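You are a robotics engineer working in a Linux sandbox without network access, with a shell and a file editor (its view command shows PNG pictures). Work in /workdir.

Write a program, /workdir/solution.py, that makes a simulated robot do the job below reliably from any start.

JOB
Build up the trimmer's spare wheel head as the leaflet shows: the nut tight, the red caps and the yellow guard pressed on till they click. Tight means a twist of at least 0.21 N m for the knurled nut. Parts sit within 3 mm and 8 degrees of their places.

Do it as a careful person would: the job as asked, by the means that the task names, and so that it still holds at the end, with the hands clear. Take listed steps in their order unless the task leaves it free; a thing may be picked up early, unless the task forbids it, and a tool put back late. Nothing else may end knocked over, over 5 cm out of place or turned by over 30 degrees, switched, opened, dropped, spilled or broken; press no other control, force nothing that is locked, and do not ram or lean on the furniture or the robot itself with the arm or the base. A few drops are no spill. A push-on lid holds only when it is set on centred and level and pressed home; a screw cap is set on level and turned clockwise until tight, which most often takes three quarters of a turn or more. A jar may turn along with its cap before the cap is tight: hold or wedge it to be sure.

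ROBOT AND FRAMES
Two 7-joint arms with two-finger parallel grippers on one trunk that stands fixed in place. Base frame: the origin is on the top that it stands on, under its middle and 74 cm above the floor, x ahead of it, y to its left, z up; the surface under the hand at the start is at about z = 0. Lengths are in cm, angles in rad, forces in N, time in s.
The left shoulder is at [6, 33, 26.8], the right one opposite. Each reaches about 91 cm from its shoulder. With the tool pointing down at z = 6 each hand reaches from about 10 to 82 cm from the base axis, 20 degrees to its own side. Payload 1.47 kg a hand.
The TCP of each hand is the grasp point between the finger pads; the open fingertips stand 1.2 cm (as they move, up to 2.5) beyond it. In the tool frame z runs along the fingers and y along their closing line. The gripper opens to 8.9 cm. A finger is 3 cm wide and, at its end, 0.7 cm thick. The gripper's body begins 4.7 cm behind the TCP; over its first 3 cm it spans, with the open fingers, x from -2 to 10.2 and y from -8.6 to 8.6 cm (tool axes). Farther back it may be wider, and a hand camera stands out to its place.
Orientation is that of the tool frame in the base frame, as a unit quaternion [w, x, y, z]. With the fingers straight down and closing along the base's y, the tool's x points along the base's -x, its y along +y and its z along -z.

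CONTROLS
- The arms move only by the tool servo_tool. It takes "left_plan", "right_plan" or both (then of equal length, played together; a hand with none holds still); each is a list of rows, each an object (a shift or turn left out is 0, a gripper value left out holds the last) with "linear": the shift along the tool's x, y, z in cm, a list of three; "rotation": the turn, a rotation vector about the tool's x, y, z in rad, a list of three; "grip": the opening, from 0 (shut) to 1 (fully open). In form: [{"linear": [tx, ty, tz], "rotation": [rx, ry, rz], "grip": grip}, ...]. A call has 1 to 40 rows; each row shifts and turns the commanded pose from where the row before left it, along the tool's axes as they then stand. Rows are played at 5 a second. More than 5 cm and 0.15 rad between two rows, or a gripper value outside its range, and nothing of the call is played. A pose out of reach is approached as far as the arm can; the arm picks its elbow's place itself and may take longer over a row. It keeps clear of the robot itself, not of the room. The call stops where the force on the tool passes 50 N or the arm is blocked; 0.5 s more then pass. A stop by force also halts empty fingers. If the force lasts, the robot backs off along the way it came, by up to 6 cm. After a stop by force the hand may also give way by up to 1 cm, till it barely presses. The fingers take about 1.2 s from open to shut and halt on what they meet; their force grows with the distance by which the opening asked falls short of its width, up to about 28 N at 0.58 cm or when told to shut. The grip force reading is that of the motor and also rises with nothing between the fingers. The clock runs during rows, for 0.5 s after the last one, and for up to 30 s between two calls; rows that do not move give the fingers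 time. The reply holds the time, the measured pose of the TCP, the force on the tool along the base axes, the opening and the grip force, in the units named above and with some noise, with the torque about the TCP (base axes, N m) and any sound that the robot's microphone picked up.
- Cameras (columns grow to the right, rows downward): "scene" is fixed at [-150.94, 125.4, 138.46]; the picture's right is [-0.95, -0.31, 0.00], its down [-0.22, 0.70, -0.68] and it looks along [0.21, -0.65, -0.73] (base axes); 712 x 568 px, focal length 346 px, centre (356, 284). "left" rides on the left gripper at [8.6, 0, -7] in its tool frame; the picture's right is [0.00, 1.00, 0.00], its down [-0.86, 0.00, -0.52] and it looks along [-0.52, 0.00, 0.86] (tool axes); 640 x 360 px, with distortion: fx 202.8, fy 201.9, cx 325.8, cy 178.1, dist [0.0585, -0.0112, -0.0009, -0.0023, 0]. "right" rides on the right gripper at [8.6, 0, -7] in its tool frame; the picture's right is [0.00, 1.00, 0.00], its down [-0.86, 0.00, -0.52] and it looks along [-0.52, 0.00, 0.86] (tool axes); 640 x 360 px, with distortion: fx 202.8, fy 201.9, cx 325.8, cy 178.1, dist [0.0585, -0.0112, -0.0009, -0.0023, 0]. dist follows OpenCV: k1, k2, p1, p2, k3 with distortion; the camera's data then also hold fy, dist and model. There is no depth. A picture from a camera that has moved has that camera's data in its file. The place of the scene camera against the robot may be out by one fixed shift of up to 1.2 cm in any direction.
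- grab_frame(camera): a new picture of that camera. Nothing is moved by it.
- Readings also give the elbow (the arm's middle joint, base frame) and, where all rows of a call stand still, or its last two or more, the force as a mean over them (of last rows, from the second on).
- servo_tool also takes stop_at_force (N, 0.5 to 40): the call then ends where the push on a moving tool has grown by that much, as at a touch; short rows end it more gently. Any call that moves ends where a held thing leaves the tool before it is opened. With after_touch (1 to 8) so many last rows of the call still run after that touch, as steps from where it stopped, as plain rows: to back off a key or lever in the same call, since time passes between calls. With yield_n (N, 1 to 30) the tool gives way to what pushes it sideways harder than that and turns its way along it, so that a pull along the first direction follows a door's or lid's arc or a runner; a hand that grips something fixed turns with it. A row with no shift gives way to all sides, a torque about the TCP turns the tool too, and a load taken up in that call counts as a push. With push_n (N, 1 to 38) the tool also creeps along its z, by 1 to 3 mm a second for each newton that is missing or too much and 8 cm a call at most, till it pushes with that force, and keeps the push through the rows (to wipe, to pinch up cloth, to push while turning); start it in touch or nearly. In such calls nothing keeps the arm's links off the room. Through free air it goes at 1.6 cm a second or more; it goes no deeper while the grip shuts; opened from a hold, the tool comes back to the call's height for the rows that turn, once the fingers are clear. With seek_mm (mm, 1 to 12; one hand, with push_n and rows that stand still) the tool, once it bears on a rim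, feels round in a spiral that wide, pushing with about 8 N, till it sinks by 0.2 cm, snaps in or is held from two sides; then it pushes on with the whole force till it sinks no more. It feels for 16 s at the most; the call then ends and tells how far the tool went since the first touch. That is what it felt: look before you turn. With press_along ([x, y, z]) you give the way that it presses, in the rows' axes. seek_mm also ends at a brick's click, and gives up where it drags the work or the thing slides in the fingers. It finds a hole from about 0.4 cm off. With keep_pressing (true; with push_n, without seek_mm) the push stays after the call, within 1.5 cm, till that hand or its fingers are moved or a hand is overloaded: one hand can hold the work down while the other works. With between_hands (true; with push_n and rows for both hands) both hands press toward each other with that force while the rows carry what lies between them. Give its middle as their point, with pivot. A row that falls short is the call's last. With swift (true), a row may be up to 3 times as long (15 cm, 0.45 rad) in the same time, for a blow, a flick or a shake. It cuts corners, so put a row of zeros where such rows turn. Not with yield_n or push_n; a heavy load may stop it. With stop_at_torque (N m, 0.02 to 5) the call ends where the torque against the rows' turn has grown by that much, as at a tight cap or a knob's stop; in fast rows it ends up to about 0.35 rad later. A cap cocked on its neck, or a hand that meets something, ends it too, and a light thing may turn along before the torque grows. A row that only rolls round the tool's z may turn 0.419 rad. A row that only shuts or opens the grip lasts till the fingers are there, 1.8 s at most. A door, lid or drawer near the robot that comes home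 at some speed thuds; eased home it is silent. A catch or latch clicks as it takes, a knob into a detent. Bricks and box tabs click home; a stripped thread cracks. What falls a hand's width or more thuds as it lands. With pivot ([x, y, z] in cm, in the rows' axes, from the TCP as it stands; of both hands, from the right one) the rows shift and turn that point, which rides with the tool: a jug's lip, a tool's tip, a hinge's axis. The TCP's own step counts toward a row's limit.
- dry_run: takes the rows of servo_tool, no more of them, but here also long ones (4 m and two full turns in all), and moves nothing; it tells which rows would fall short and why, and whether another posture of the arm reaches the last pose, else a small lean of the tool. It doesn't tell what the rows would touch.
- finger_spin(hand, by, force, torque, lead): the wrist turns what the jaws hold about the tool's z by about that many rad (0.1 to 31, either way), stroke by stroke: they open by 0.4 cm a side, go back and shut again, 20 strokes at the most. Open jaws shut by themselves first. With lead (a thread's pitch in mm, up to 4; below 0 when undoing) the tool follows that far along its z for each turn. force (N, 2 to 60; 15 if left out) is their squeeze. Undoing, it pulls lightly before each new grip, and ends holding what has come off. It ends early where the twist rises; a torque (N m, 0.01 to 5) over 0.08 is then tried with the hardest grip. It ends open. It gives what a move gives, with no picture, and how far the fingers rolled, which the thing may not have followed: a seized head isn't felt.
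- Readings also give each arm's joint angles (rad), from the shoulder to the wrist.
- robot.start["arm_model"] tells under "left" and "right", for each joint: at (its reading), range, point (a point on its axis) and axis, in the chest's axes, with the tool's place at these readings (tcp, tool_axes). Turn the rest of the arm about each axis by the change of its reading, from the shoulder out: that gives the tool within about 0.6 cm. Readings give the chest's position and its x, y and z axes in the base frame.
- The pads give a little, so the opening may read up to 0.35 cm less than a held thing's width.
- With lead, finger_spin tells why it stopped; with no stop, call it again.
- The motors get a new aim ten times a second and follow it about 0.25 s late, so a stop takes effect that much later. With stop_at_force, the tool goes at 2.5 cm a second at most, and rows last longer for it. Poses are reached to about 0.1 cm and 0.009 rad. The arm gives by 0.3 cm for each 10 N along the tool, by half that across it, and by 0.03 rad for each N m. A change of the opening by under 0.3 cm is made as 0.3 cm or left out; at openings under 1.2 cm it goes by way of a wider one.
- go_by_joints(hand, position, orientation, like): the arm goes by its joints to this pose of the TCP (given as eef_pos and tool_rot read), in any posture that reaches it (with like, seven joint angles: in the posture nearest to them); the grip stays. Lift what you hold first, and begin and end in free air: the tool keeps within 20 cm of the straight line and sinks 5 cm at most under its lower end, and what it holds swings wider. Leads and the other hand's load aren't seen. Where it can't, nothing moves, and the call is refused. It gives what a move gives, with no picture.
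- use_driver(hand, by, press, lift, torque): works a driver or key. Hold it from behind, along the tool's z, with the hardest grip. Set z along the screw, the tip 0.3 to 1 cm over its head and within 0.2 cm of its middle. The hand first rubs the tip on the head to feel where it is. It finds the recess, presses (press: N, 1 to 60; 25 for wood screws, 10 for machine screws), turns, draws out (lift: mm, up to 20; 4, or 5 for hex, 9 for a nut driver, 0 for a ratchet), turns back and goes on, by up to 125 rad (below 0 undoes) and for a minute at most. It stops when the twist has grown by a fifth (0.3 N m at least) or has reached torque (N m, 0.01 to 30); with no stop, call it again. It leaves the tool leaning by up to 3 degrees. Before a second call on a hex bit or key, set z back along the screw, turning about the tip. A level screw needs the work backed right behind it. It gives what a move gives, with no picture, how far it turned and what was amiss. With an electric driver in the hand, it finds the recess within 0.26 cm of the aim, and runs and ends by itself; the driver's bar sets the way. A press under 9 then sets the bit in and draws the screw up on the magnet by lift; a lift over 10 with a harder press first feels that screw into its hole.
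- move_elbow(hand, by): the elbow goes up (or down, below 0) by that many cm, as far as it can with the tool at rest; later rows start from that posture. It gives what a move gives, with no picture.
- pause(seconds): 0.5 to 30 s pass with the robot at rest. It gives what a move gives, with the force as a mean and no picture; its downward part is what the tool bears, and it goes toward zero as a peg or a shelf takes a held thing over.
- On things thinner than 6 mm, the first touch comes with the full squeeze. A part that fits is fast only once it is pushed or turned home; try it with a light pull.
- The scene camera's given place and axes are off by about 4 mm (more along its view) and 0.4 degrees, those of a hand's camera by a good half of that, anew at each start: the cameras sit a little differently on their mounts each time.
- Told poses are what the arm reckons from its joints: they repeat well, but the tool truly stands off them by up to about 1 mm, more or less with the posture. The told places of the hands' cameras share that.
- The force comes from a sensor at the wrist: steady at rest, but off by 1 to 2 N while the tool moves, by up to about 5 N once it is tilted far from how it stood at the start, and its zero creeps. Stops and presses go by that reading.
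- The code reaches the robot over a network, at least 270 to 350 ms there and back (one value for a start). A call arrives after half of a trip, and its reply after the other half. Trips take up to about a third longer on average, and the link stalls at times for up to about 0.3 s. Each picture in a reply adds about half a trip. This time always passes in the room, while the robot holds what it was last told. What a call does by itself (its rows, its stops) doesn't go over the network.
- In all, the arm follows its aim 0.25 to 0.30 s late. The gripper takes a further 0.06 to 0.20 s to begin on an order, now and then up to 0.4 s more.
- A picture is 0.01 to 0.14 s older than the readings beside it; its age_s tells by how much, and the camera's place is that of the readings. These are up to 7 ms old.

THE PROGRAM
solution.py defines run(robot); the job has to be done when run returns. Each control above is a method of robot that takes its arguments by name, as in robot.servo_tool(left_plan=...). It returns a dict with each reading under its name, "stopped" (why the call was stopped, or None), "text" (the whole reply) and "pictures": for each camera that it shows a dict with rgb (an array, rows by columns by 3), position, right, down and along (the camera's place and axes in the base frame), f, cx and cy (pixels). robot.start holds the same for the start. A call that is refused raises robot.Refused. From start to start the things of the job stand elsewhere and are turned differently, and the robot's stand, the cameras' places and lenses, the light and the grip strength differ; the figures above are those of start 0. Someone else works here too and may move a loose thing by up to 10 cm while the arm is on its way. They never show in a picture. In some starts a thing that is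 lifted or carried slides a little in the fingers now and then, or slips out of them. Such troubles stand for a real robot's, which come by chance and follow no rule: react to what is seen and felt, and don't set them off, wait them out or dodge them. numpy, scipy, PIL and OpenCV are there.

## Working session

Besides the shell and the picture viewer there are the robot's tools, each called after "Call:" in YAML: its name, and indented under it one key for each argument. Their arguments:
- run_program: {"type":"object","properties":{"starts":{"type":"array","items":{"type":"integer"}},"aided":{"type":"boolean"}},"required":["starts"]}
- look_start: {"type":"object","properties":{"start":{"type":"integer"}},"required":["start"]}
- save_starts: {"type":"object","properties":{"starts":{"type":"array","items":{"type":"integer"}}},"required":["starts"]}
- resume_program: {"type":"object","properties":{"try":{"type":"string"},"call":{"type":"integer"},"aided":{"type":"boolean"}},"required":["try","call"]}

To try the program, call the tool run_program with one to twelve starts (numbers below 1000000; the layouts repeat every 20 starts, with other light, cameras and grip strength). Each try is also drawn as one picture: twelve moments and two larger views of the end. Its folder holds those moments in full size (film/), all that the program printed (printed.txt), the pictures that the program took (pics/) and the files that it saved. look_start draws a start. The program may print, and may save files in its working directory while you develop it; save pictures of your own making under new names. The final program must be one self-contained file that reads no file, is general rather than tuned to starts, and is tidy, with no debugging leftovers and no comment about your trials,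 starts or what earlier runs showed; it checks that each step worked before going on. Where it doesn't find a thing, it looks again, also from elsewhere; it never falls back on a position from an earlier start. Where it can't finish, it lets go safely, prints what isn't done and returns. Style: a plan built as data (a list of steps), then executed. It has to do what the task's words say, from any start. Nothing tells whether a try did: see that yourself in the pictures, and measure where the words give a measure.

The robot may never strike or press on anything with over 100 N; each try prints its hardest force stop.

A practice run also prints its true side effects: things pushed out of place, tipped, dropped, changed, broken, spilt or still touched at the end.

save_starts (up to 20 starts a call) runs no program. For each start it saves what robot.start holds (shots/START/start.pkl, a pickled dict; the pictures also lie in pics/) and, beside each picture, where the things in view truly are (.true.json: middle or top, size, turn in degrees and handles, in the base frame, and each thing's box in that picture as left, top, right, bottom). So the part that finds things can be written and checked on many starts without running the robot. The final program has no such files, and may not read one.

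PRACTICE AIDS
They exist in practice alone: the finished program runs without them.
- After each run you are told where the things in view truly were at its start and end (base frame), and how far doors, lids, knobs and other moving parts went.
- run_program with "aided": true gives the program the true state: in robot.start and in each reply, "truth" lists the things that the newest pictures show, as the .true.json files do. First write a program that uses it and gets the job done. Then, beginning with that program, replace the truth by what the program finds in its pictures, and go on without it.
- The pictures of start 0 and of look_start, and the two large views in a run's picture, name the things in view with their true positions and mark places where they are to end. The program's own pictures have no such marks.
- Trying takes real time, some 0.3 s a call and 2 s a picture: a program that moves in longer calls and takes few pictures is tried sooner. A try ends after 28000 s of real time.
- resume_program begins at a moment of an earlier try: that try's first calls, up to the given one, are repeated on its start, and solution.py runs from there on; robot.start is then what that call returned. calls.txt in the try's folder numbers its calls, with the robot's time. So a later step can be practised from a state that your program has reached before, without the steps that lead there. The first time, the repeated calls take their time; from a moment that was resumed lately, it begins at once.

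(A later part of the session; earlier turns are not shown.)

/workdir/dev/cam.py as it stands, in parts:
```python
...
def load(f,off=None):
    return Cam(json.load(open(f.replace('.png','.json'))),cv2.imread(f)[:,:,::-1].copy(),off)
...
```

View /workdir/runs/006_start0/film.png

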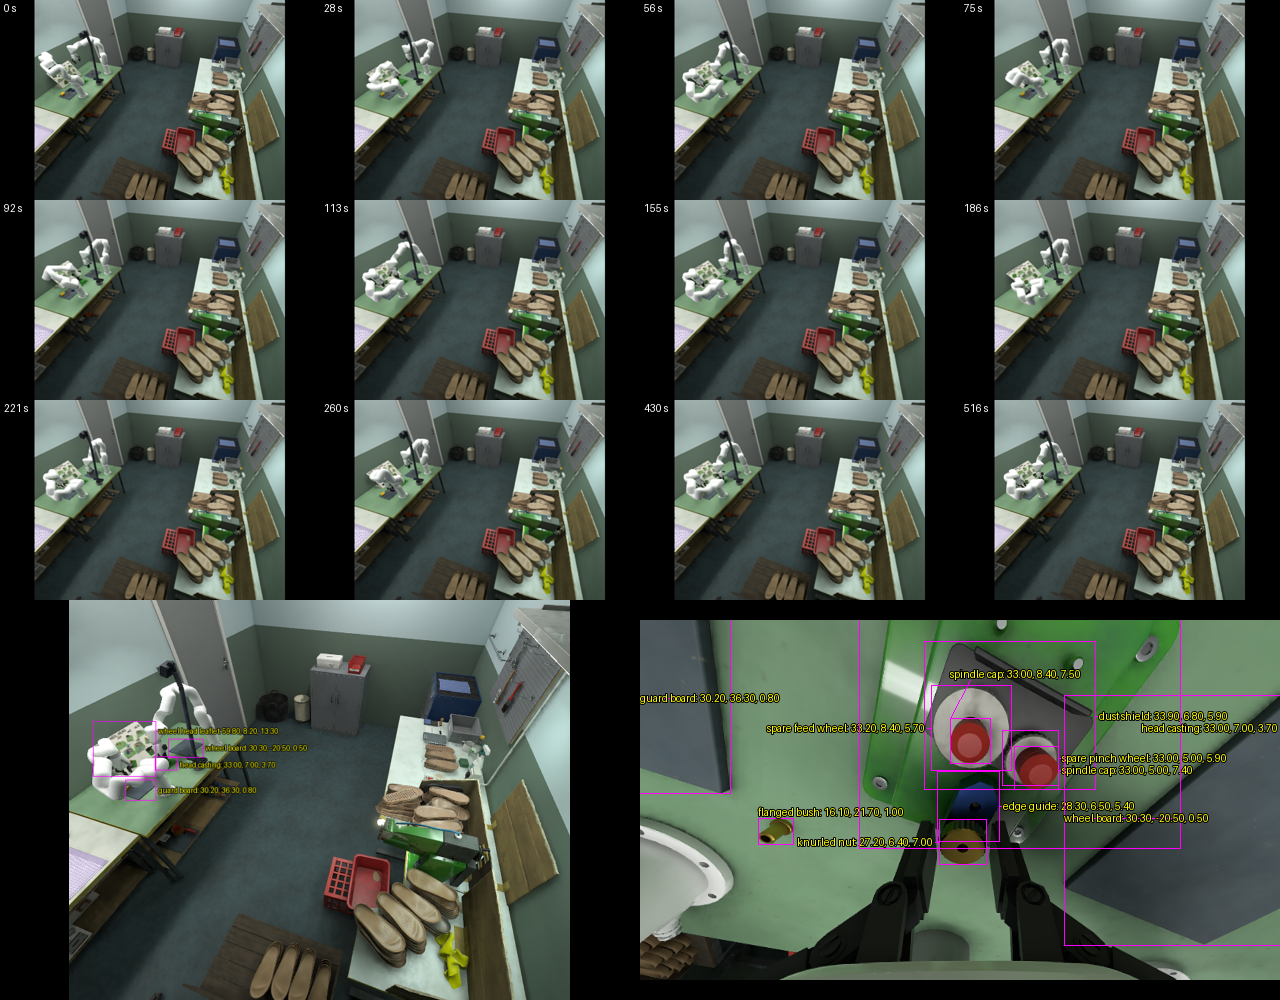

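```bash
cd /workdir; python3 -c "
import pickle,numpy as np
np.set_printoptions(precision=2,suppress=True,linewidth=150)
for k in (0,5):
  S=pickle.load(open(f'shots/{k}/start.pkl','rb'))
  print(S.keys())
  for h in ('left','right'):
    m=S['arm_model'][h]
    print(h,m['tcp'],m['tool_axes'])
    for a,r,p,x in zip(m['at'],m['range'],m['point'],m['axis']): print('  ',a,r,p,x)
  print(S['pictures']['left'].keys())
for k in range(20):
  S=pickle.load(open(f'shots/{k}/start.pkl','rb'))
  p=S['pictures']['left']
  print(k,S['left_eef_pos'],S['right_eef_pos'],S['left_tool_rot'],np.array(S['left_joint angles']),p['f'],p['cx'],p['cy'],S['chest position'])
"; cat runs/007_start0/printed.txt | cut -c1-330 | head -60
```

```text
dict_keys(['stopped', 'text', 'time', 'left_eef_pos', 'left_tool_rot', 'left_contact_force', 'left_moment', 'left_finger_gap', 'left_grasp_force', 'left_joint angles', 'left_elbow', 'right_eef_pos', 'right_tool_rot', 'right_contact_force', 'right_moment', 'right_finger_gap', 'right_grasp_force', 'right_joint angles', 'right_elbow', 'chest position', 'chest axes', 'pictures', 'arm_model'])
left [44.2, 24.22, 6.29] [[-1.0, 0.0002, 0.0002], [0.0002, 1.0, 0.0], [-0.0002, 0.0, -1.0]]
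   1.15419 [-3.05433, 3.05433] [6.0, 33.0, 0.0] [0.0, 0.0, -1.0]
   -0.43197 [-2.02458, 2.05949] [6.0, 33.0, 0.0] [0.9145, 0.4047, 0.0]
   -0.74752 [-3.05433, 3.05433] [1.04, 44.22, 26.61] [0.1694, -0.3828, -0.9082]
   2.0375 [-0.05236, 3.15905] [5.72, 42.46, 28.22] [0.4209, 0.8613, -0.2846]
   -0.29112 [-3.05433, 3.05433] [37.52, 27.83, 30.98] [-0.8721, 0.4705, 0.1345]
   1.43606 [-1.65806, 3.10669] [37.52, 27.83, 30.98] [0.4748, 0.8801, -0.0001]
   -2.64697 [-3.05433, 3.05433] [44.21, 24.22, 21.27] [0.0002, 0.0, 1.0]
right [44.21, -13.52, -0.05] [[-1.0, -0.0007, 0.0017], [-0.0007, 1.0, -0.0017], [-0.0017, -0.0017, -1.0]]
   0.93445 [-3.05433, 3.05433] [6.0, -33.0, 0.0] [0.0, 0.0, 1.0]
   -0.17383 [-2.02458, 2.05949] [6.0, -33.0, 0.0] [-0.8043, 0.5943, 0.0]
   -0.43162 [-3.05433, 3.05433] [2.99, -37.08, 28.86] [-0.1028, -0.1391, 0.9849]
   2.09597 [-0.05236, 3.15905] [7.54, -34.6, 29.69] [-0.4857, 0.8712, 0.0724]
   -0.07819 [-3.05433, 3.05433] [37.72, -17.36, 24.65] [0.8027, 0.4772, -0.3578]
   1.20724 [-1.65806, 3.10669] [37.72, -17.36, 24.65] [-0.5112, 0.8594, -0.0006]
   -2.60578 [-3.05433, 3.05433] [44.23, -13.5, 14.93] [-0.0017, -0.0017, -1.0]
dict_keys(['position', 'right', 'down', 'along', 'f', 'cx', 'cy', 'fy', 'dist', 'model', 'age_s', 'rgb'])
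dict_keys(['stopped', 'text', 'time', 'left_eef_pos', 'left_tool_rot', 'left_contact_force', 'left_moment', 'left_finger_gap', 'left_grasp_force', 'left_joint angles', 'left_elbow', 'right_eef_pos', 'right_tool_rot', 'right_contact_force', 'right_moment', 'right_finger_gap', 'right_grasp_force', 'right_joint angles', 'right_elbow', 'chest position', 'chest axes', 'pictures', 'arm_model'])
left [46.25, -0.3, 8.35] [[-1.0, 0.0028, -0.0037], [0.0028, 1.0, 0.0023], [0.0037, 0.0023, -1.0]]
   0.49498 [-3.05433, 3.05433] [6.0, 33.0, 0.0] [0.0, 0.0, -1.0]
   0.16319 [-2.02458, 2.05949] [6.0, 33.0, 0.0] [0.475, 0.88, 0.0]
   0.2234 [-3.05433, 3.05433] [10.19, 30.74, 28.91] [-0.1429, 0.0771, -0.9867]
   1.49295 [-0.05236, 3.15905] [14.08, 27.32, 28.08] [0.6556, 0.7543, -0.036]
   -0.04032 [-3.05433, 3.05433] [40.44, 4.64, 33.02] [-0.7504, 0.656, 0.0811]
   1.48824 [-1.65806, 3.10669] [40.44, 4.64, 33.02] [0.6585, 0.7526, 0.0042]
   -2.42566 [-3.05433, 3.05433] [46.19, -0.34, 23.33] [-0.0037, -0.0023, 1.0]
right [30.19, -44.6, -0.73] [[-1.0, 0.0, -0.0003], [0.0, 1.0, -0.0005], [0.0003, -0.0005, -1.0]]
   -0.91403 [-3.05433, 3.05433] [6.0, -33.0, 0.0] [0.0, 0.0, 1.0]
   -0.79692 [-2.02458, 2.05949] [6.0, -33.0, 0.0] [0.7919, 0.6106, 0.0]
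   0.35413 [-3.05433, 3.05433] [-6.8, -16.4, 20.48] [-0.4367, 0.5664, 0.6989]
   2.55987 [-0.05236, 3.15905] [-3.25, -18.02, 24.0] [0.5948, 0.7646, -0.248]
   0.25656 [-3.05433, 3.05433] [24.46, -39.59, 23.95] [0.7357, -0.6422, -0.2153]
   1.35315 [-1.65806, 3.10669] [24.46, -39.59, 23.95] [0.6576, 0.7534, -0.0002]
   2.42391 [-3.05433, 3.05433] [30.18, -44.59, 14.25] [0.0003, -0.0005, -1.0]
dict_keys(['position', 'right', 'down', 'along', 'f', 'cx', 'cy', 'fy', 'dist', 'model', 'age_s', 'rgb'])
0 [44.21, 24.22, 33.08] [44.2, -13.53, 26.74] [0.0, 0.0, 1.0, 0.0] [ 1.15 -0.43 -0.75  2.04 -0.29  1.44 -2.65] 202.8 325.8 178.1 [0.02, -0.01, 26.79]
1 [38.9, 4.63, 29.87] [35.91, -29.15, 35.39] [0.0, -0.001, 1.0, 0.0] [ 0.57 -0.15  0.13  2.    0.02  1.29 -2.44] 202.8 325.8 178.1 [-0.0, -0.01, 26.78]
2 [38.91, 25.16, 31.45] [38.11, -9.05, 29.64] [0.001, -0.001, 1.0, 0.0] [ 1.31 -0.75 -0.76  2.22 -0.49  1.52 -2.41] 202.8 325.8 178.1 [0.01, 0.01, 26.79]
3 [37.85, 10.05, 35.64] [38.63, -25.53, 31.16] [0.0, 0.0, 1.0, 0.001] [ 0.85 -0.29 -0.19  1.97 -0.06  1.46 -2.47] 202.8 325.8 178.1 [0.0, 0.0, 26.79]
4 [36.71, 13.54, 35.23] [36.26, -14.83, 31.45] [-0.001, -0.001, 1.0, 0.0] [ 1.07 -0.42 -0.39  2.06 -0.16  1.48 -2.42] 202.8 325.8 178.1 [-0.01, 0.01, 26.81]
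5 [46.27, -0.3, 35.15] [30.2, -44.6, 26.07] [0.002, 0.002, 1.0, 0.001] [ 0.5   0.16  0.22  1.49 -0.04  1.49 -2.43] 202.8 325.8 178.1 [-0.01, -0.0, 26.78]
6 [42.08, 19.22, 27.3] [42.53, -18.23, 28.18] [-0.001, 0.0, 1.0, 0.0] [ 0.67 -0.32 -0.27  2.22 -0.09  1.23 -2.7 ] 202.8 325.8 178.1 [0.0, 0.01, 26.8]
7 [34.98, 17.59, 33.51] [35.69, -16.12, 33.21] [0.0, 0.0, 1.0, 0.0] [ 1.08 -0.58 -0.43  2.2  -0.23  1.48 -2.41] 202.8 325.8 178.1 [0.0, 0.01, 26.79]
8 [42.15, 19.15, 30.22] [36.38, -14.4, 36.1] [0.0, -0.001, 1.0, 0.0] [ 0.68 -0.33 -0.27  2.14 -0.09  1.31 -2.69] 202.8 325.8 178.1 [0.0, -0.0, 26.8]
9 [45.66, 7.6, 27.94] [27.97, -66.41, 31.02] [0.0, 0.0, 1.0, 0.0] [ 0.47 -0.02  0.1   1.92  0.    1.24 -2.57] 202.8 325.8 178.1 [0.01, -0.01, 26.8]
10 [48.58, 9.34, 28.02] [35.92, -29.19, 32.19] [0.0, -0.001, 1.0, 0.0] [ 0.33  0.03  0.18  1.85 -0.01  1.26 -2.63] 202.8 325.8 178.1 [-0.01, -0.0, 26.8]
11 [38.43, 7.58, 34.94] [37.28, -27.38, 35.75] [0.0, -0.001, 1.0, -0.001] [ 0.81 -0.23 -0.13  1.93 -0.03  1.44 -2.45] 202.8 325.8 178.1 [-0.01, -0.01, 26.8]
12 [44.46, 12.77, 28.05] [42.52, -24.31, 26.08] [0.0, -0.001, 1.0, 0.0] [ 0.88 -0.15 -0.37  2.05 -0.06  1.24 -2.61] 202.8 325.8 178.1 [0.01, 0.0, 26.8]
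13 [45.8, 6.77, 23.18] [43.52, -30.68, 25.28] [0.001, 0.001, 1.0, 0.001] [ 0.49  0.02  0.1   2.   -0.01  1.11 -2.56] 202.8 325.8 178.1 [-0.01, 0.0, 26.81]
14 [38.51, 6.94, 29.88] [38.49, -25.73, 28.58] [0.0, 0.0, 1.0, 0.0] [ 0.7  -0.21 -0.02  2.06 -0.    1.29 -2.46] 202.8 325.8 178.1 [-0.01, 0.01, 26.79]
15 [46.07, 4.18, 25.33] [32.13, -22.36, 36.17] [0.0, 0.0, 1.0, 0.0] [ 0.41  0.07  0.22  1.89 -0.02  1.19 -2.51] 202.8 325.8 178.1 [-0.0, -0.01, 26.81]
16 [37.5, 11.16, 34.06] [40.49, -22.44, 31.44] [0.0, 0.0, 1.0, 0.0] [ 1.06 -0.35 -0.37  2.04 -0.13  1.43 -2.42] 202.8 325.8 178.1 [0.0, -0.01, 26.8]
17 [42.73, 17.71, 26.36] [41.32, -20.86, 28.07] [0.0, -0.001, 1.0, 0.0] [ 0.68 -0.27 -0.26  2.21 -0.07  1.2  -2.68] 202.8 325.8 178.1 [0.01, 0.01, 26.82]
18 [42.46, 18.47, 30.96] [41.05, -21.52, 26.08] [0.0, -0.002, 1.0, 0.0] [ 0.68 -0.3  -0.26  2.11 -0.08  1.33 -2.69] 202.8 325.8 178.1 [-0.01, 0.0, 26.8]
19 [34.85, 17.85, 34.1] [36.62, -13.87, 34.38] [0.0, -0.001, 1.0, 0.001] [ 0.92 -0.55 -0.32  2.19 -0.17  1.48 -2.48] 202.8 325.8 178.1 [-0.01, -0.01, 26.8]
start          t=5.8 p=[30.   32.98 25.05] dr=[-0.1 -0.1 -0.1] F=[-0.3, 0.1, 0.3] M=[-0.01, -0.04, 0.0] gap=8.87 gf=0.1 
        [0.503, -0.932, -0.368, 2.646, -0.297, 1.398, -1.246] [-11.1, 44.61, 48.2]
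24 {'stopped': None, 'text': 'every row is in reach', 'every row is in reach': '', 'pictures': {}}
21 {'stopped': None, 'text': 'every row is in reach', 'every row is in reach': '', 'pictures': {}}
19 {'stopped': None, 'text': 'every row is in reach', 'every row is in reach': '', 'pictures': {}}
15 {'stopped': None, 'text': "left hand would fall short: row 2 (row 2: the arm would meet the robot's body; short by 18.3 cm and 0.0 rad; no clear posture reaches the last pose from here; it does with the tool turned by [-0.192, 0.192, 0.0] rad about the base axes)", 'left hand would fall short': "row 2 (row 2: the arm would me
flipped        t=12.5 p=[29.98 33.05 24.98] dr=[0.1 0.1 0.2] F=[-0.5, 0.0, 0.2] M=[0.02, -0.09, 0.01] gap=8.87 gf=0.0 
        [-0.363, -0.288, 0.286, 2.262, -3.054, -1.159, 1.449] [3.29, 30.42, 56.31]
FAR            t=14.2 p=[21.04 32.95 15.1 ] dr=[0.  0.  0.2] F=[-0.2, -0.1, 0.2] M=[0.02, -0.04, 0.0] gap=8.87 gf=0.1 ["left hand out of reach, approached as far as the arm can: row 4 (row 4: the arm would meet the robot's body; short by 1.5 cm and 0.0 rad)"]
(20, 33, 14) 90 t=14.2 p=[21.04 32.95 15.1 ] dr=[0.  0.  0.2] F=[-0.2, -0.1, 0.2] M=[0.02, -0.04, 0.0] gap=8.87 gf=0.1 ["left hand out of reach, approached as far as the arm can: row 4 (row 4: the arm would meet the robot's body; short by 1.5 cm and 0.0 rad)"]
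        [-0.342, -0.503, 0.232, 2.735, -3.0, -0.904, 1.347] [-2.72, 28.6, 54.89]
FAR            t=15.3 p=[21.07 32.96 15.13] dr=[0.  0.  0.2] F=[-0.5, -0.1, 0.1] M=[0.02, -0.09, 0.01] gap=8.87 gf=0.0 ["left hand out of reach, approached as far as the arm can: row 1 (row 1: the arm would meet the robot's body; short by 3.9 cm and 0.0 rad)"]
(20, 33, 3.5) 90 t=15.3 p=[21.07 32.96 15.13] dr=[0.  0.  0.2] F=[-0.5, -0.1, 0.1] M=[0.02, -0.09, 0.01] gap=8.87 gf=0.0 ["left hand out of reach, approached as far as the arm can: row 1 (row 1: the arm would meet the robot's body; short by 3.9 cm and 0.0 rad)"]
        [-0.342, -0.501, 0.234, 2.731, -3.0, -0.904, 1.347] [-2.61, 28.6, 54.98]
FAR            t=16.4 p=[21.07 32.96 15.13] dr=[0.  0.  0.2] F=[-0.2, -0.1, 0.0] M=[0.02, -0.05, 0.0] gap=8.87 gf=0.0 ["left hand out of reach, approached as far as the arm can: row 1 (row 1: the arm would meet the robot's body; short by 1.6 cm and 0.0 rad)"]
(20, 33, 14) 90 t=16.4 p=[21.07 32.96 15.13] dr=[0.  0.  0.2] F=[-0.2, -0.1, 0.0] M=[0.02, -0.05, 0.0] gap=8.87 gf=0.0 ["left hand out of reach, approached as far as the arm can: row 1 (row 1: the arm would meet the robot's body; short by 1.6 cm and 0.0 rad)"]
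        [-0.342, -0.501, 0.234, 2.731, -3.0, -0.904, 1.347] [-2.61, 28.6, 54.98]
(20, 33, 14) 160 t=19.1 p=[19.95 33.04 13.99] dr=[-0.1  0.   0.2] F=[-0.3, -0.1, -0.3] M=[0.01, -0.06, 0.0] gap=8.87 gf=0.1 
        [-0.726, -0.602, 0.459, 2.801, -2.819, -0.92, 2.257] [-2.01, 22.82, 53.61]
(20, 33, 3.5) 160 t=20.6 p=[19.96 33.04  3.51] dr=[-0.2  0.2 -0. ] F=[-0.2, -0.1, -0.2] M=[0.0, -0.04, 0.0] gap=8.87 gf=0.0 
        [-0.855, -0.209, 0.686, 2.897, -2.815, -0.431, 2.314] [7.11, 29.2, 56.3]
(20, 33, 14) 160 t=22.1 p=[19.9  32.97 13.94] dr=[-0.1 -0.1 -0. ] F=[-0.3, 0.0, -0.4] M=[-0.01, -0.05, 0.0] gap=8.87 gf=0.0 
        [-0.696, -0.599, 0.442, 2.803, -2.831, -0.915, 2.274] [-2.2, 23.2, 53.69]
(20, 33, 14) 185 t=24.1 p=[19.94 33.02 13.98] dr=[-0.2 -0.   0. ] F=[-0.2, 0.1, -0.3] M=[-0.01, -0.04, 0.0] gap=8.87 gf=0.0 
        [-0.565, -0.56, 0.36, 2.793, -2.896, -0.895, 2.817] [-2.61, 25.3, 54.2]
(20, 33, 3.5) 185 t=25.5 p=[19.88 33.    3.42] dr=[-0.3  0.1 -0.1] F=[-0.4, -0.6, -0.3] M=[0.06, -0.07, 0.01] gap=8.87 gf=0.1 
        [-0.899, -0.218, 0.712, 2.906, -2.786, -0.429, 2.702] [7.21, 29.02, 56.31]
(20, 33, 14) 185 t=27.4 p=[19.92 33.02 13.98] dr=[-0.2 -0.2 -0.1] F=[0.0, 0.2, 0.3] M=[-0.02, -0.02, 0.01] gap=8.87 gf=0.0 
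        [-0.562, -0.565, 0.356, 2.796, -2.894, -0.895, 2.813] [-2.8, 25.3, 54.2]
FAR            t=30.5 p=[20.78 33.09 13.95] dr=[-1.000e-01  1.000e-01  1.056e+02] F=[-0.5, 0.2, 0.0] M=[-0.02, -0.1, 0.0] gap=8.87 gf=0.0 ["left hand out of reach, approached as far as the arm can: row 11 (row 11: the arm would meet the robot's body; short by 0.1 cm and 0.087 rad)"]
(22, 33, 14) 0 t=30.5 p=[20.78 33.09 13.95] dr=[-1.000e-01  1.000e-01  1.056e+02] F=[-0.5, 0.2, 0.0] M=[-0.02, -0.1, 0.0] gap=8.87 gf=0.0 ["left hand out of reach, approached as far as the arm can: row 11 (row 11: the arm would meet the robot's body; short by 0.1 cm and 0.087 rad)"]
        [-0.305, -0.485, 0.202, 2.761, -3.016, -0.86, 1.634] [-2.39, 29.3, 55.1]
FAR            t=32.1 p=[20.77 33.32 11.51] dr=[-1.000e-01  1.000e-01  1.057e+02] F=[-0.3, 0.2, -0.2] M=[-0.03, -0.05, 0.0] gap=8.87 gf=0.0 ["left hand out of reach, approached as far as the arm can: row 1 (row 1: the arm would meet the robot's body; short by 1.0 cm and 0.0 rad)"]
(22, 33, 3.5) 0 t=32.1 p=[20.77 33.32 11.51] dr=[-1.000e-01  1.000e-01  1.057e+02] F=[-0.3, 0.2, -0.2] M=[-0.03, -0.05, 0.0] gap=8.87 gf=0.0 ["left hand out of reach, approached as far as the arm can: row 1 (row 1: the arm would meet the robot's body; short by 1.0 cm and 0.0 rad)"]
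        [-0.794, -0.511, 0.534, 2.813, -2.789, -0.81, 1.278] [0.61, 23.7, 54.59]
FAR            t=33.3 p=[20.76 33.82 12.58] dr=[-1.000e-01  0.000e+00  1.057e+02] F=[0.0, 0.1, 0.1] M=[-0.01, -0.02, 0.0] gap=8.87 gf=0.1 ["left hand out of reach, approached as far as the arm can: row 1 (row 1: the arm would meet the robot's body; short by 1.6 cm and 0.0 rad)"]
(22, 33, 14) 0 t=33.3 p=[20.76 33.82 12.58] dr=[-1.000e-01  0.000e+00  1.057e+02] F=[0.0, 0.1, 0.1] M=[-0.01, -0.02, 0.0] gap=8.87 gf=0.1 ["left hand out of reach, approached as far as the arm can: row 1 (row 1: the arm would meet the robot's body; short by 1.6 cm and 0.0 rad)"]
        [-0.798, -0.536, 0.501, 2.8, -2.806, -0.85, 1.262] [0.11, 23.4, 54.4]
FAR            t=34.5 p=[20.75 33.83 12.57] dr=[   0.    -0.2 -164.3] F=[-0.3, -0.2, 0.0] M=[0.03, -0.07, 0.0] gap=8.87 gf=0.1 ["left hand out of reach, approached as far as the arm can: row 1 (row 1: the arm would meet the robot's body; short by 0.2 cm and 0.14 rad)"]
(20, 33, 14) -90 t=34.5 p=[20.75 33.83 12.57] dr=[   0.    -0.2 -164.3] F=[-0.3, -0.2, 0.0] M=[0.03, -0.07, 0.0] gap=8.87 gf=0.1 ["left hand out of reach, approached as far as the arm can: row 1 (row 1: the arm would meet the robot's body; short by 0.2 cm and 0.14 rad)"]
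        [-0.798, -0.534, 0.501, 2.8, -2.806, -0.85, 1.262] [0.11, 23.4, 54.4]
FAR            t=35.6 p=[20.74 33.92 11.94] dr=[   0.    -0.2 -164.3] F=[-0.3, 0.0, -0.1] M=[0.01, -0.04, 0.0] gap=8.87 gf=0.1 ["left hand out of reach, approached as far as the arm can: row 1 (row 1: the arm would meet the robot's body; short by 2.4 cm and 0.0 rad)"]
(20, 33, 3.5) -90 t=35.6 p=[20.74 33.92 11.94] dr=[   0.    -0.2 -164.3] F=[-0.3, 0.0, -0.1] M=[0.01, -0.04, 0.0] gap=8.87 gf=0.1 ["left hand out of reach, approached as far as the arm can: row 1 (row 1: the arm would meet the robot's body; short by 2.4 cm and 0.0 rad)"]
        [-0.803, -0.517, 0.506, 2.808, -2.806, -0.822, 1.258] [0.49, 23.7, 54.5]
FAR            t=36.6 p=[21.21 35.04 13.95] dr=[   0.    -0.2 -164.3] F=[0.2, 0.1, -0.1] M=[-0.02, 0.01, -0.01] gap=8.87 gf=0.0 
(20, 33, 14) -90 t=36.6 p=[21.21 35.04 13.95] dr=[   0.    -0.2 -164.3] F=[0.2, 0.1, -0.1] M=[-0.02, 0.01, -0.01] gap=8.87 gf=0.0 
        [-0.824, -0.529, 0.464, 2.756, -2.843, -0.89, 1.237] [0.37, 23.5, 54.5]
FAR            t=39.5 p=[21.79 37.21 14.  ] dr=[  -0.3   -0.2 -160.6] F=[0.0, -0.1, -0.3] M=[0.0, -0.02, -0.01] gap=8.87 gf=0.1 ["left hand out of reach, approached as far as the arm can: row 10 (row 10: the arm would meet the robot's body; short by 0.1 cm and 0.07 rad)"]
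(20, 33, 14) -170 t=39.5 p=[21.79 37.21 14.  ] dr=[  -0.3   -0.2 -160.6] F=[0.0, -0.1, -0.3] M=[0.0, -0.02, -0.01] gap=8.87 gf=0.1 ["left hand out of reach, approached as far as the arm can: row 10 (row 10: the arm would meet the robot's body; short by 0.1 cm and 0.07 rad)"]
        [-0.459, -0.405, 0.141, 2.705, -3.063, -0.843, 0.133] [0.28, 29.29, 55.8]
FAR            t=40.6 p=[21.78 37.21 14.  ] dr=[  -0.3   -0.4 -160.5] F=[-0.2, -0.3, -0.3] M=[0.04, -0.04, 0.0] gap=8.87 gf=0.1 ["left hand out of reach, approached as far as the arm can: row 1 (row 1: the arm would meet the robot's body; short by 3.8 cm and 0.0 rad)"]
(20, 33, 3.5) -170 t=40.6 p=[21.78 37.21 14.  ] dr=[  -0.3   -0.4 -160.5] F=[-0.2, -0.3, -0.3] M=[0.04, -0.04, 0.0] gap=8.87 gf=0.1 ["left hand out of reach, approached as far as the arm can: row 1 (row 1: the arm would meet the robot's body; short by 3.8 cm and 0.0 rad)"]
        [-0.461, -0.407, 0.143, 2.705, -3.063, -0.843, 0.134] [0.19, 29.29, 55.79]
FAR            t=41.9 p=[22.11 41.76 13.98] dr=[  -0.3   -0.4 -160.5] F=[0.0, 0.1, 0.1] M=[-0.03, 0.0, 0.01] gap=8.87 gf=0.1 
(20, 33, 14) -170 t=41.9 p=[22.11 41.76 13.98] dr=[  -0.3   -0.4 -160.5] F=[0.0, 0.1, 0.1] M=[-0.03, 0.0, 0.01] gap=8.87 gf=0.1 
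        [-0.733, -0.328, 0.178, 2.642, -3.06, -0.831, -0.105] [3.18, 29.32, 56.21]
FAR            t=44.8 p=[ 7.35 59.67 14.04] dr=[   0.5    0.2 -160.3] F=[-0.2, 0.3, -0.2] M=[-0.03, -0.04, 0.0] gap=8.87 gf=0.1 
(30, 20, 14) -90 t=44.8 p=[ 7.35 59.67 14.04] dr=[   0.5    0.2 -160.3] F=[-0.2, 0.3, -0.2] M=[-0.03, -0.04, 0.0] gap=8.87 gf=0.1 
        [-2.424, -0.077, 0.86, 2.367, -3.058, -0.824, 0.291] [7.7, 36.79, 56.29]
FAR            t=46.4 p=[ 5.76 61.09 14.09] dr=[  0.   -0.3 113. ] F=[-0.2, 0.0, 0.0] M=[-0.01, -0.04, 0.01] gap=8.87 gf=0.1 ['left hand out of reach, approached as far as the arm can: row 1 (row 1: joint 1, 5 at its end (1 is at the shoulder); short by 1.6 cm and 0.035 rad)']
```

```bash
cd /workdir; cat > dev/lib2.py <<'EOF'
import numpy as np, json, pickle
from scipy.spatial.transform import Rotation as Rot
DOWN = np.diag([-1.,1,-1])
def Rz(a): return Rot.from_rotvec([0,0,np.radians(a)]).as_matrix()
def Ry(a): return Rot.from_rotvec([0,np.radians(a),0]).as_matrix()
def q2R(q): return Rot.from_quat([q[1],q[2],q[3],q[0]]).as_matrix()
def R2q(R):
    q=Rot.from_matrix(R).as_quat(); return [float(q[3]),float(q[0]),float(q[1]),float(q[2])]
def down(yaw=0., pitch=0.): return Rz(yaw)@Ry(-pitch)@DOWN
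def tip(gap): return 1.23+np.sqrt(5.5**2-(gap/2-.888)**2)-4.204
def wrap(a): return (a+180)%360-180
class Arm:
    def __init__(s,robot,h):
        s.r=robot; s.h=h; s.side=1 if h=='left' else -1; s.last=robot.start; s.sync(); s.truth=[]
    def pose(s): return np.array(s.last[s.h+'_eef_pos'],float), q2R(s.last[s.h+'_tool_rot'])
    def radial(s,p): return np.degrees(np.arctan2(p[1]-33*s.side,p[0]-6))
    def sync(s):
        s.p,s.R=s.pose()
    def angles(s):
        y=s.R[:,1]; yaw=np.degrees(np.arctan2(-y[0],y[1])); z=Rz(-yaw)@s.R[:,2]
        pitch=np.degrees(np.arctan2(z[0],-z[2]))
        est=180+s.side*np.degrees(s.last[s.h+'_joint angles'][6])
        return est+wrap(yaw-s.radial(s.p)-est),pitch
    def show(s,tag):
        p,R=s.pose(); h=s.h; L=s.last
        extra=[l for l in L['text'].split('\n') if not l.startswith(('time','left_','right_','chest','left joints','right joints'))]
        print(f"{h[0]} {tag:14s} t={L['time']} p={p} dr={np.round(np.degrees(Rot.from_matrix(R@s.R.T).as_rotvec()),1)} F={L[h+'_contact_force']} M={L[h+'_moment']} gap={L[h+'_finger_gap']} gf={L[h+'_grasp_force']} q={np.round(L[h+'_joint angles'],2).tolist()}",[e[:300] for e in extra] or '')
    def servo(s,rows,**k):
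        for i in range(0,len(rows),40):
            s.last=s.r.servo_tool(**{s.h+'_plan':rows[i:i+40]},**k)
            if s.last['stopped'] or 'out of reach' in s.last['text']: break
        return s.last
    def rows(s,p,yaw,pitch,step):
        phi0,pit0=s.angles(); pitch=pit0 if pitch is None else pitch
        if yaw is None:
            yaw=phi0+s.radial(s.p); phi=yaw-s.radial(p)
        else: phi=(yaw-s.radial(p))%360
        turn=abs(phi+s.radial(p)-phi0-s.radial(s.p))
        n=max(1,int(np.ceil(max(np.linalg.norm(p-s.p)/step,np.hypot(turn,pitch-pit0)/7.5))))
        rows=[];P,R=s.p,s.R; y0=phi0+s.radial(s.p); y1=phi+s.radial(p)
        for i in range(1,n+1):
            f=i/n; P1=s.p+(p-s.p)*f; R1=down(y0+(y1-y0)*f,pit0+(pitch-pit0)*f)
            rows.append({'linear':(R.T@(P1-P)).tolist(),'rotation':Rot.from_matrix(R.T@R1).as_rotvec().tolist()}); P,R=P1,R1
        return rows,R
    def move(s,p,yaw=None,pitch=None,step=4.,gap=None,**k):
        p=np.array(p,float); rows,R=s.rows(p,yaw,pitch,step)
        if gap is not None:
            for r in rows: r['grip']=min(1,gap/8.87)
        s.servo(rows,**k); s.p,s.R=p,R
        if s.last['stopped'] or 'push_n' in k: s.sync()
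        elif 'out of reach' in s.last['text']: s.show('SHORT'); s.sync()
        elif np.linalg.norm(s.pose()[0]-p)>.3: s.show('FAR'); s.sync()
        return s.last
    def grip(s,gap): s.servo([{'grip':min(1,gap/8.87)}])
    def grab(s): 
        r=s.r.grab_frame(camera=s.h); s.truth=r.get('truth'); return r
def near(truth,name,xy):
    c=[t for t in truth if t['name']==name]
    return min(c,key=lambda t:np.hypot(t['centre'][0]-xy[0],t['centre'][1]-xy[1])) if c else None
EOF
cp dev/lib2.py solution.py; cat >> solution.py <<'EOF'
def run(robot):
    L,R=Arm(robot,'left'),Arm(robot,'right')
    T=list(robot.start['truth'])
    def shot(a,tag):
        a.show(tag); a.grab(); T.extend(a.truth)
    R.move([30,-45,25],-90); 
    L.move([31,5,24],90); shot(L,'s')
    C=near(T,'head casting',(0,0))['centre']
    L.move([33,C[1],26],0,25); shot(L,'leaflet')
    L.move([31,25,24],90,0); shot(L,'s')
    L.move([31,43,24],90,0); shot(L,'s')
    R.move([31,-12,24],-90,0); shot(R,'s')
    R.move([31,-32,24],-90,0); shot(R,'s')
    U=[]
    for t in T:
        if not any(u['name']==t['name'] and np.linalg.norm(np.array(u['centre'])-t['centre'])<1 for u in U): U.append(t)
    json.dump(U,open('truth.json','w'))
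EOF
```

```text
(no output)
```

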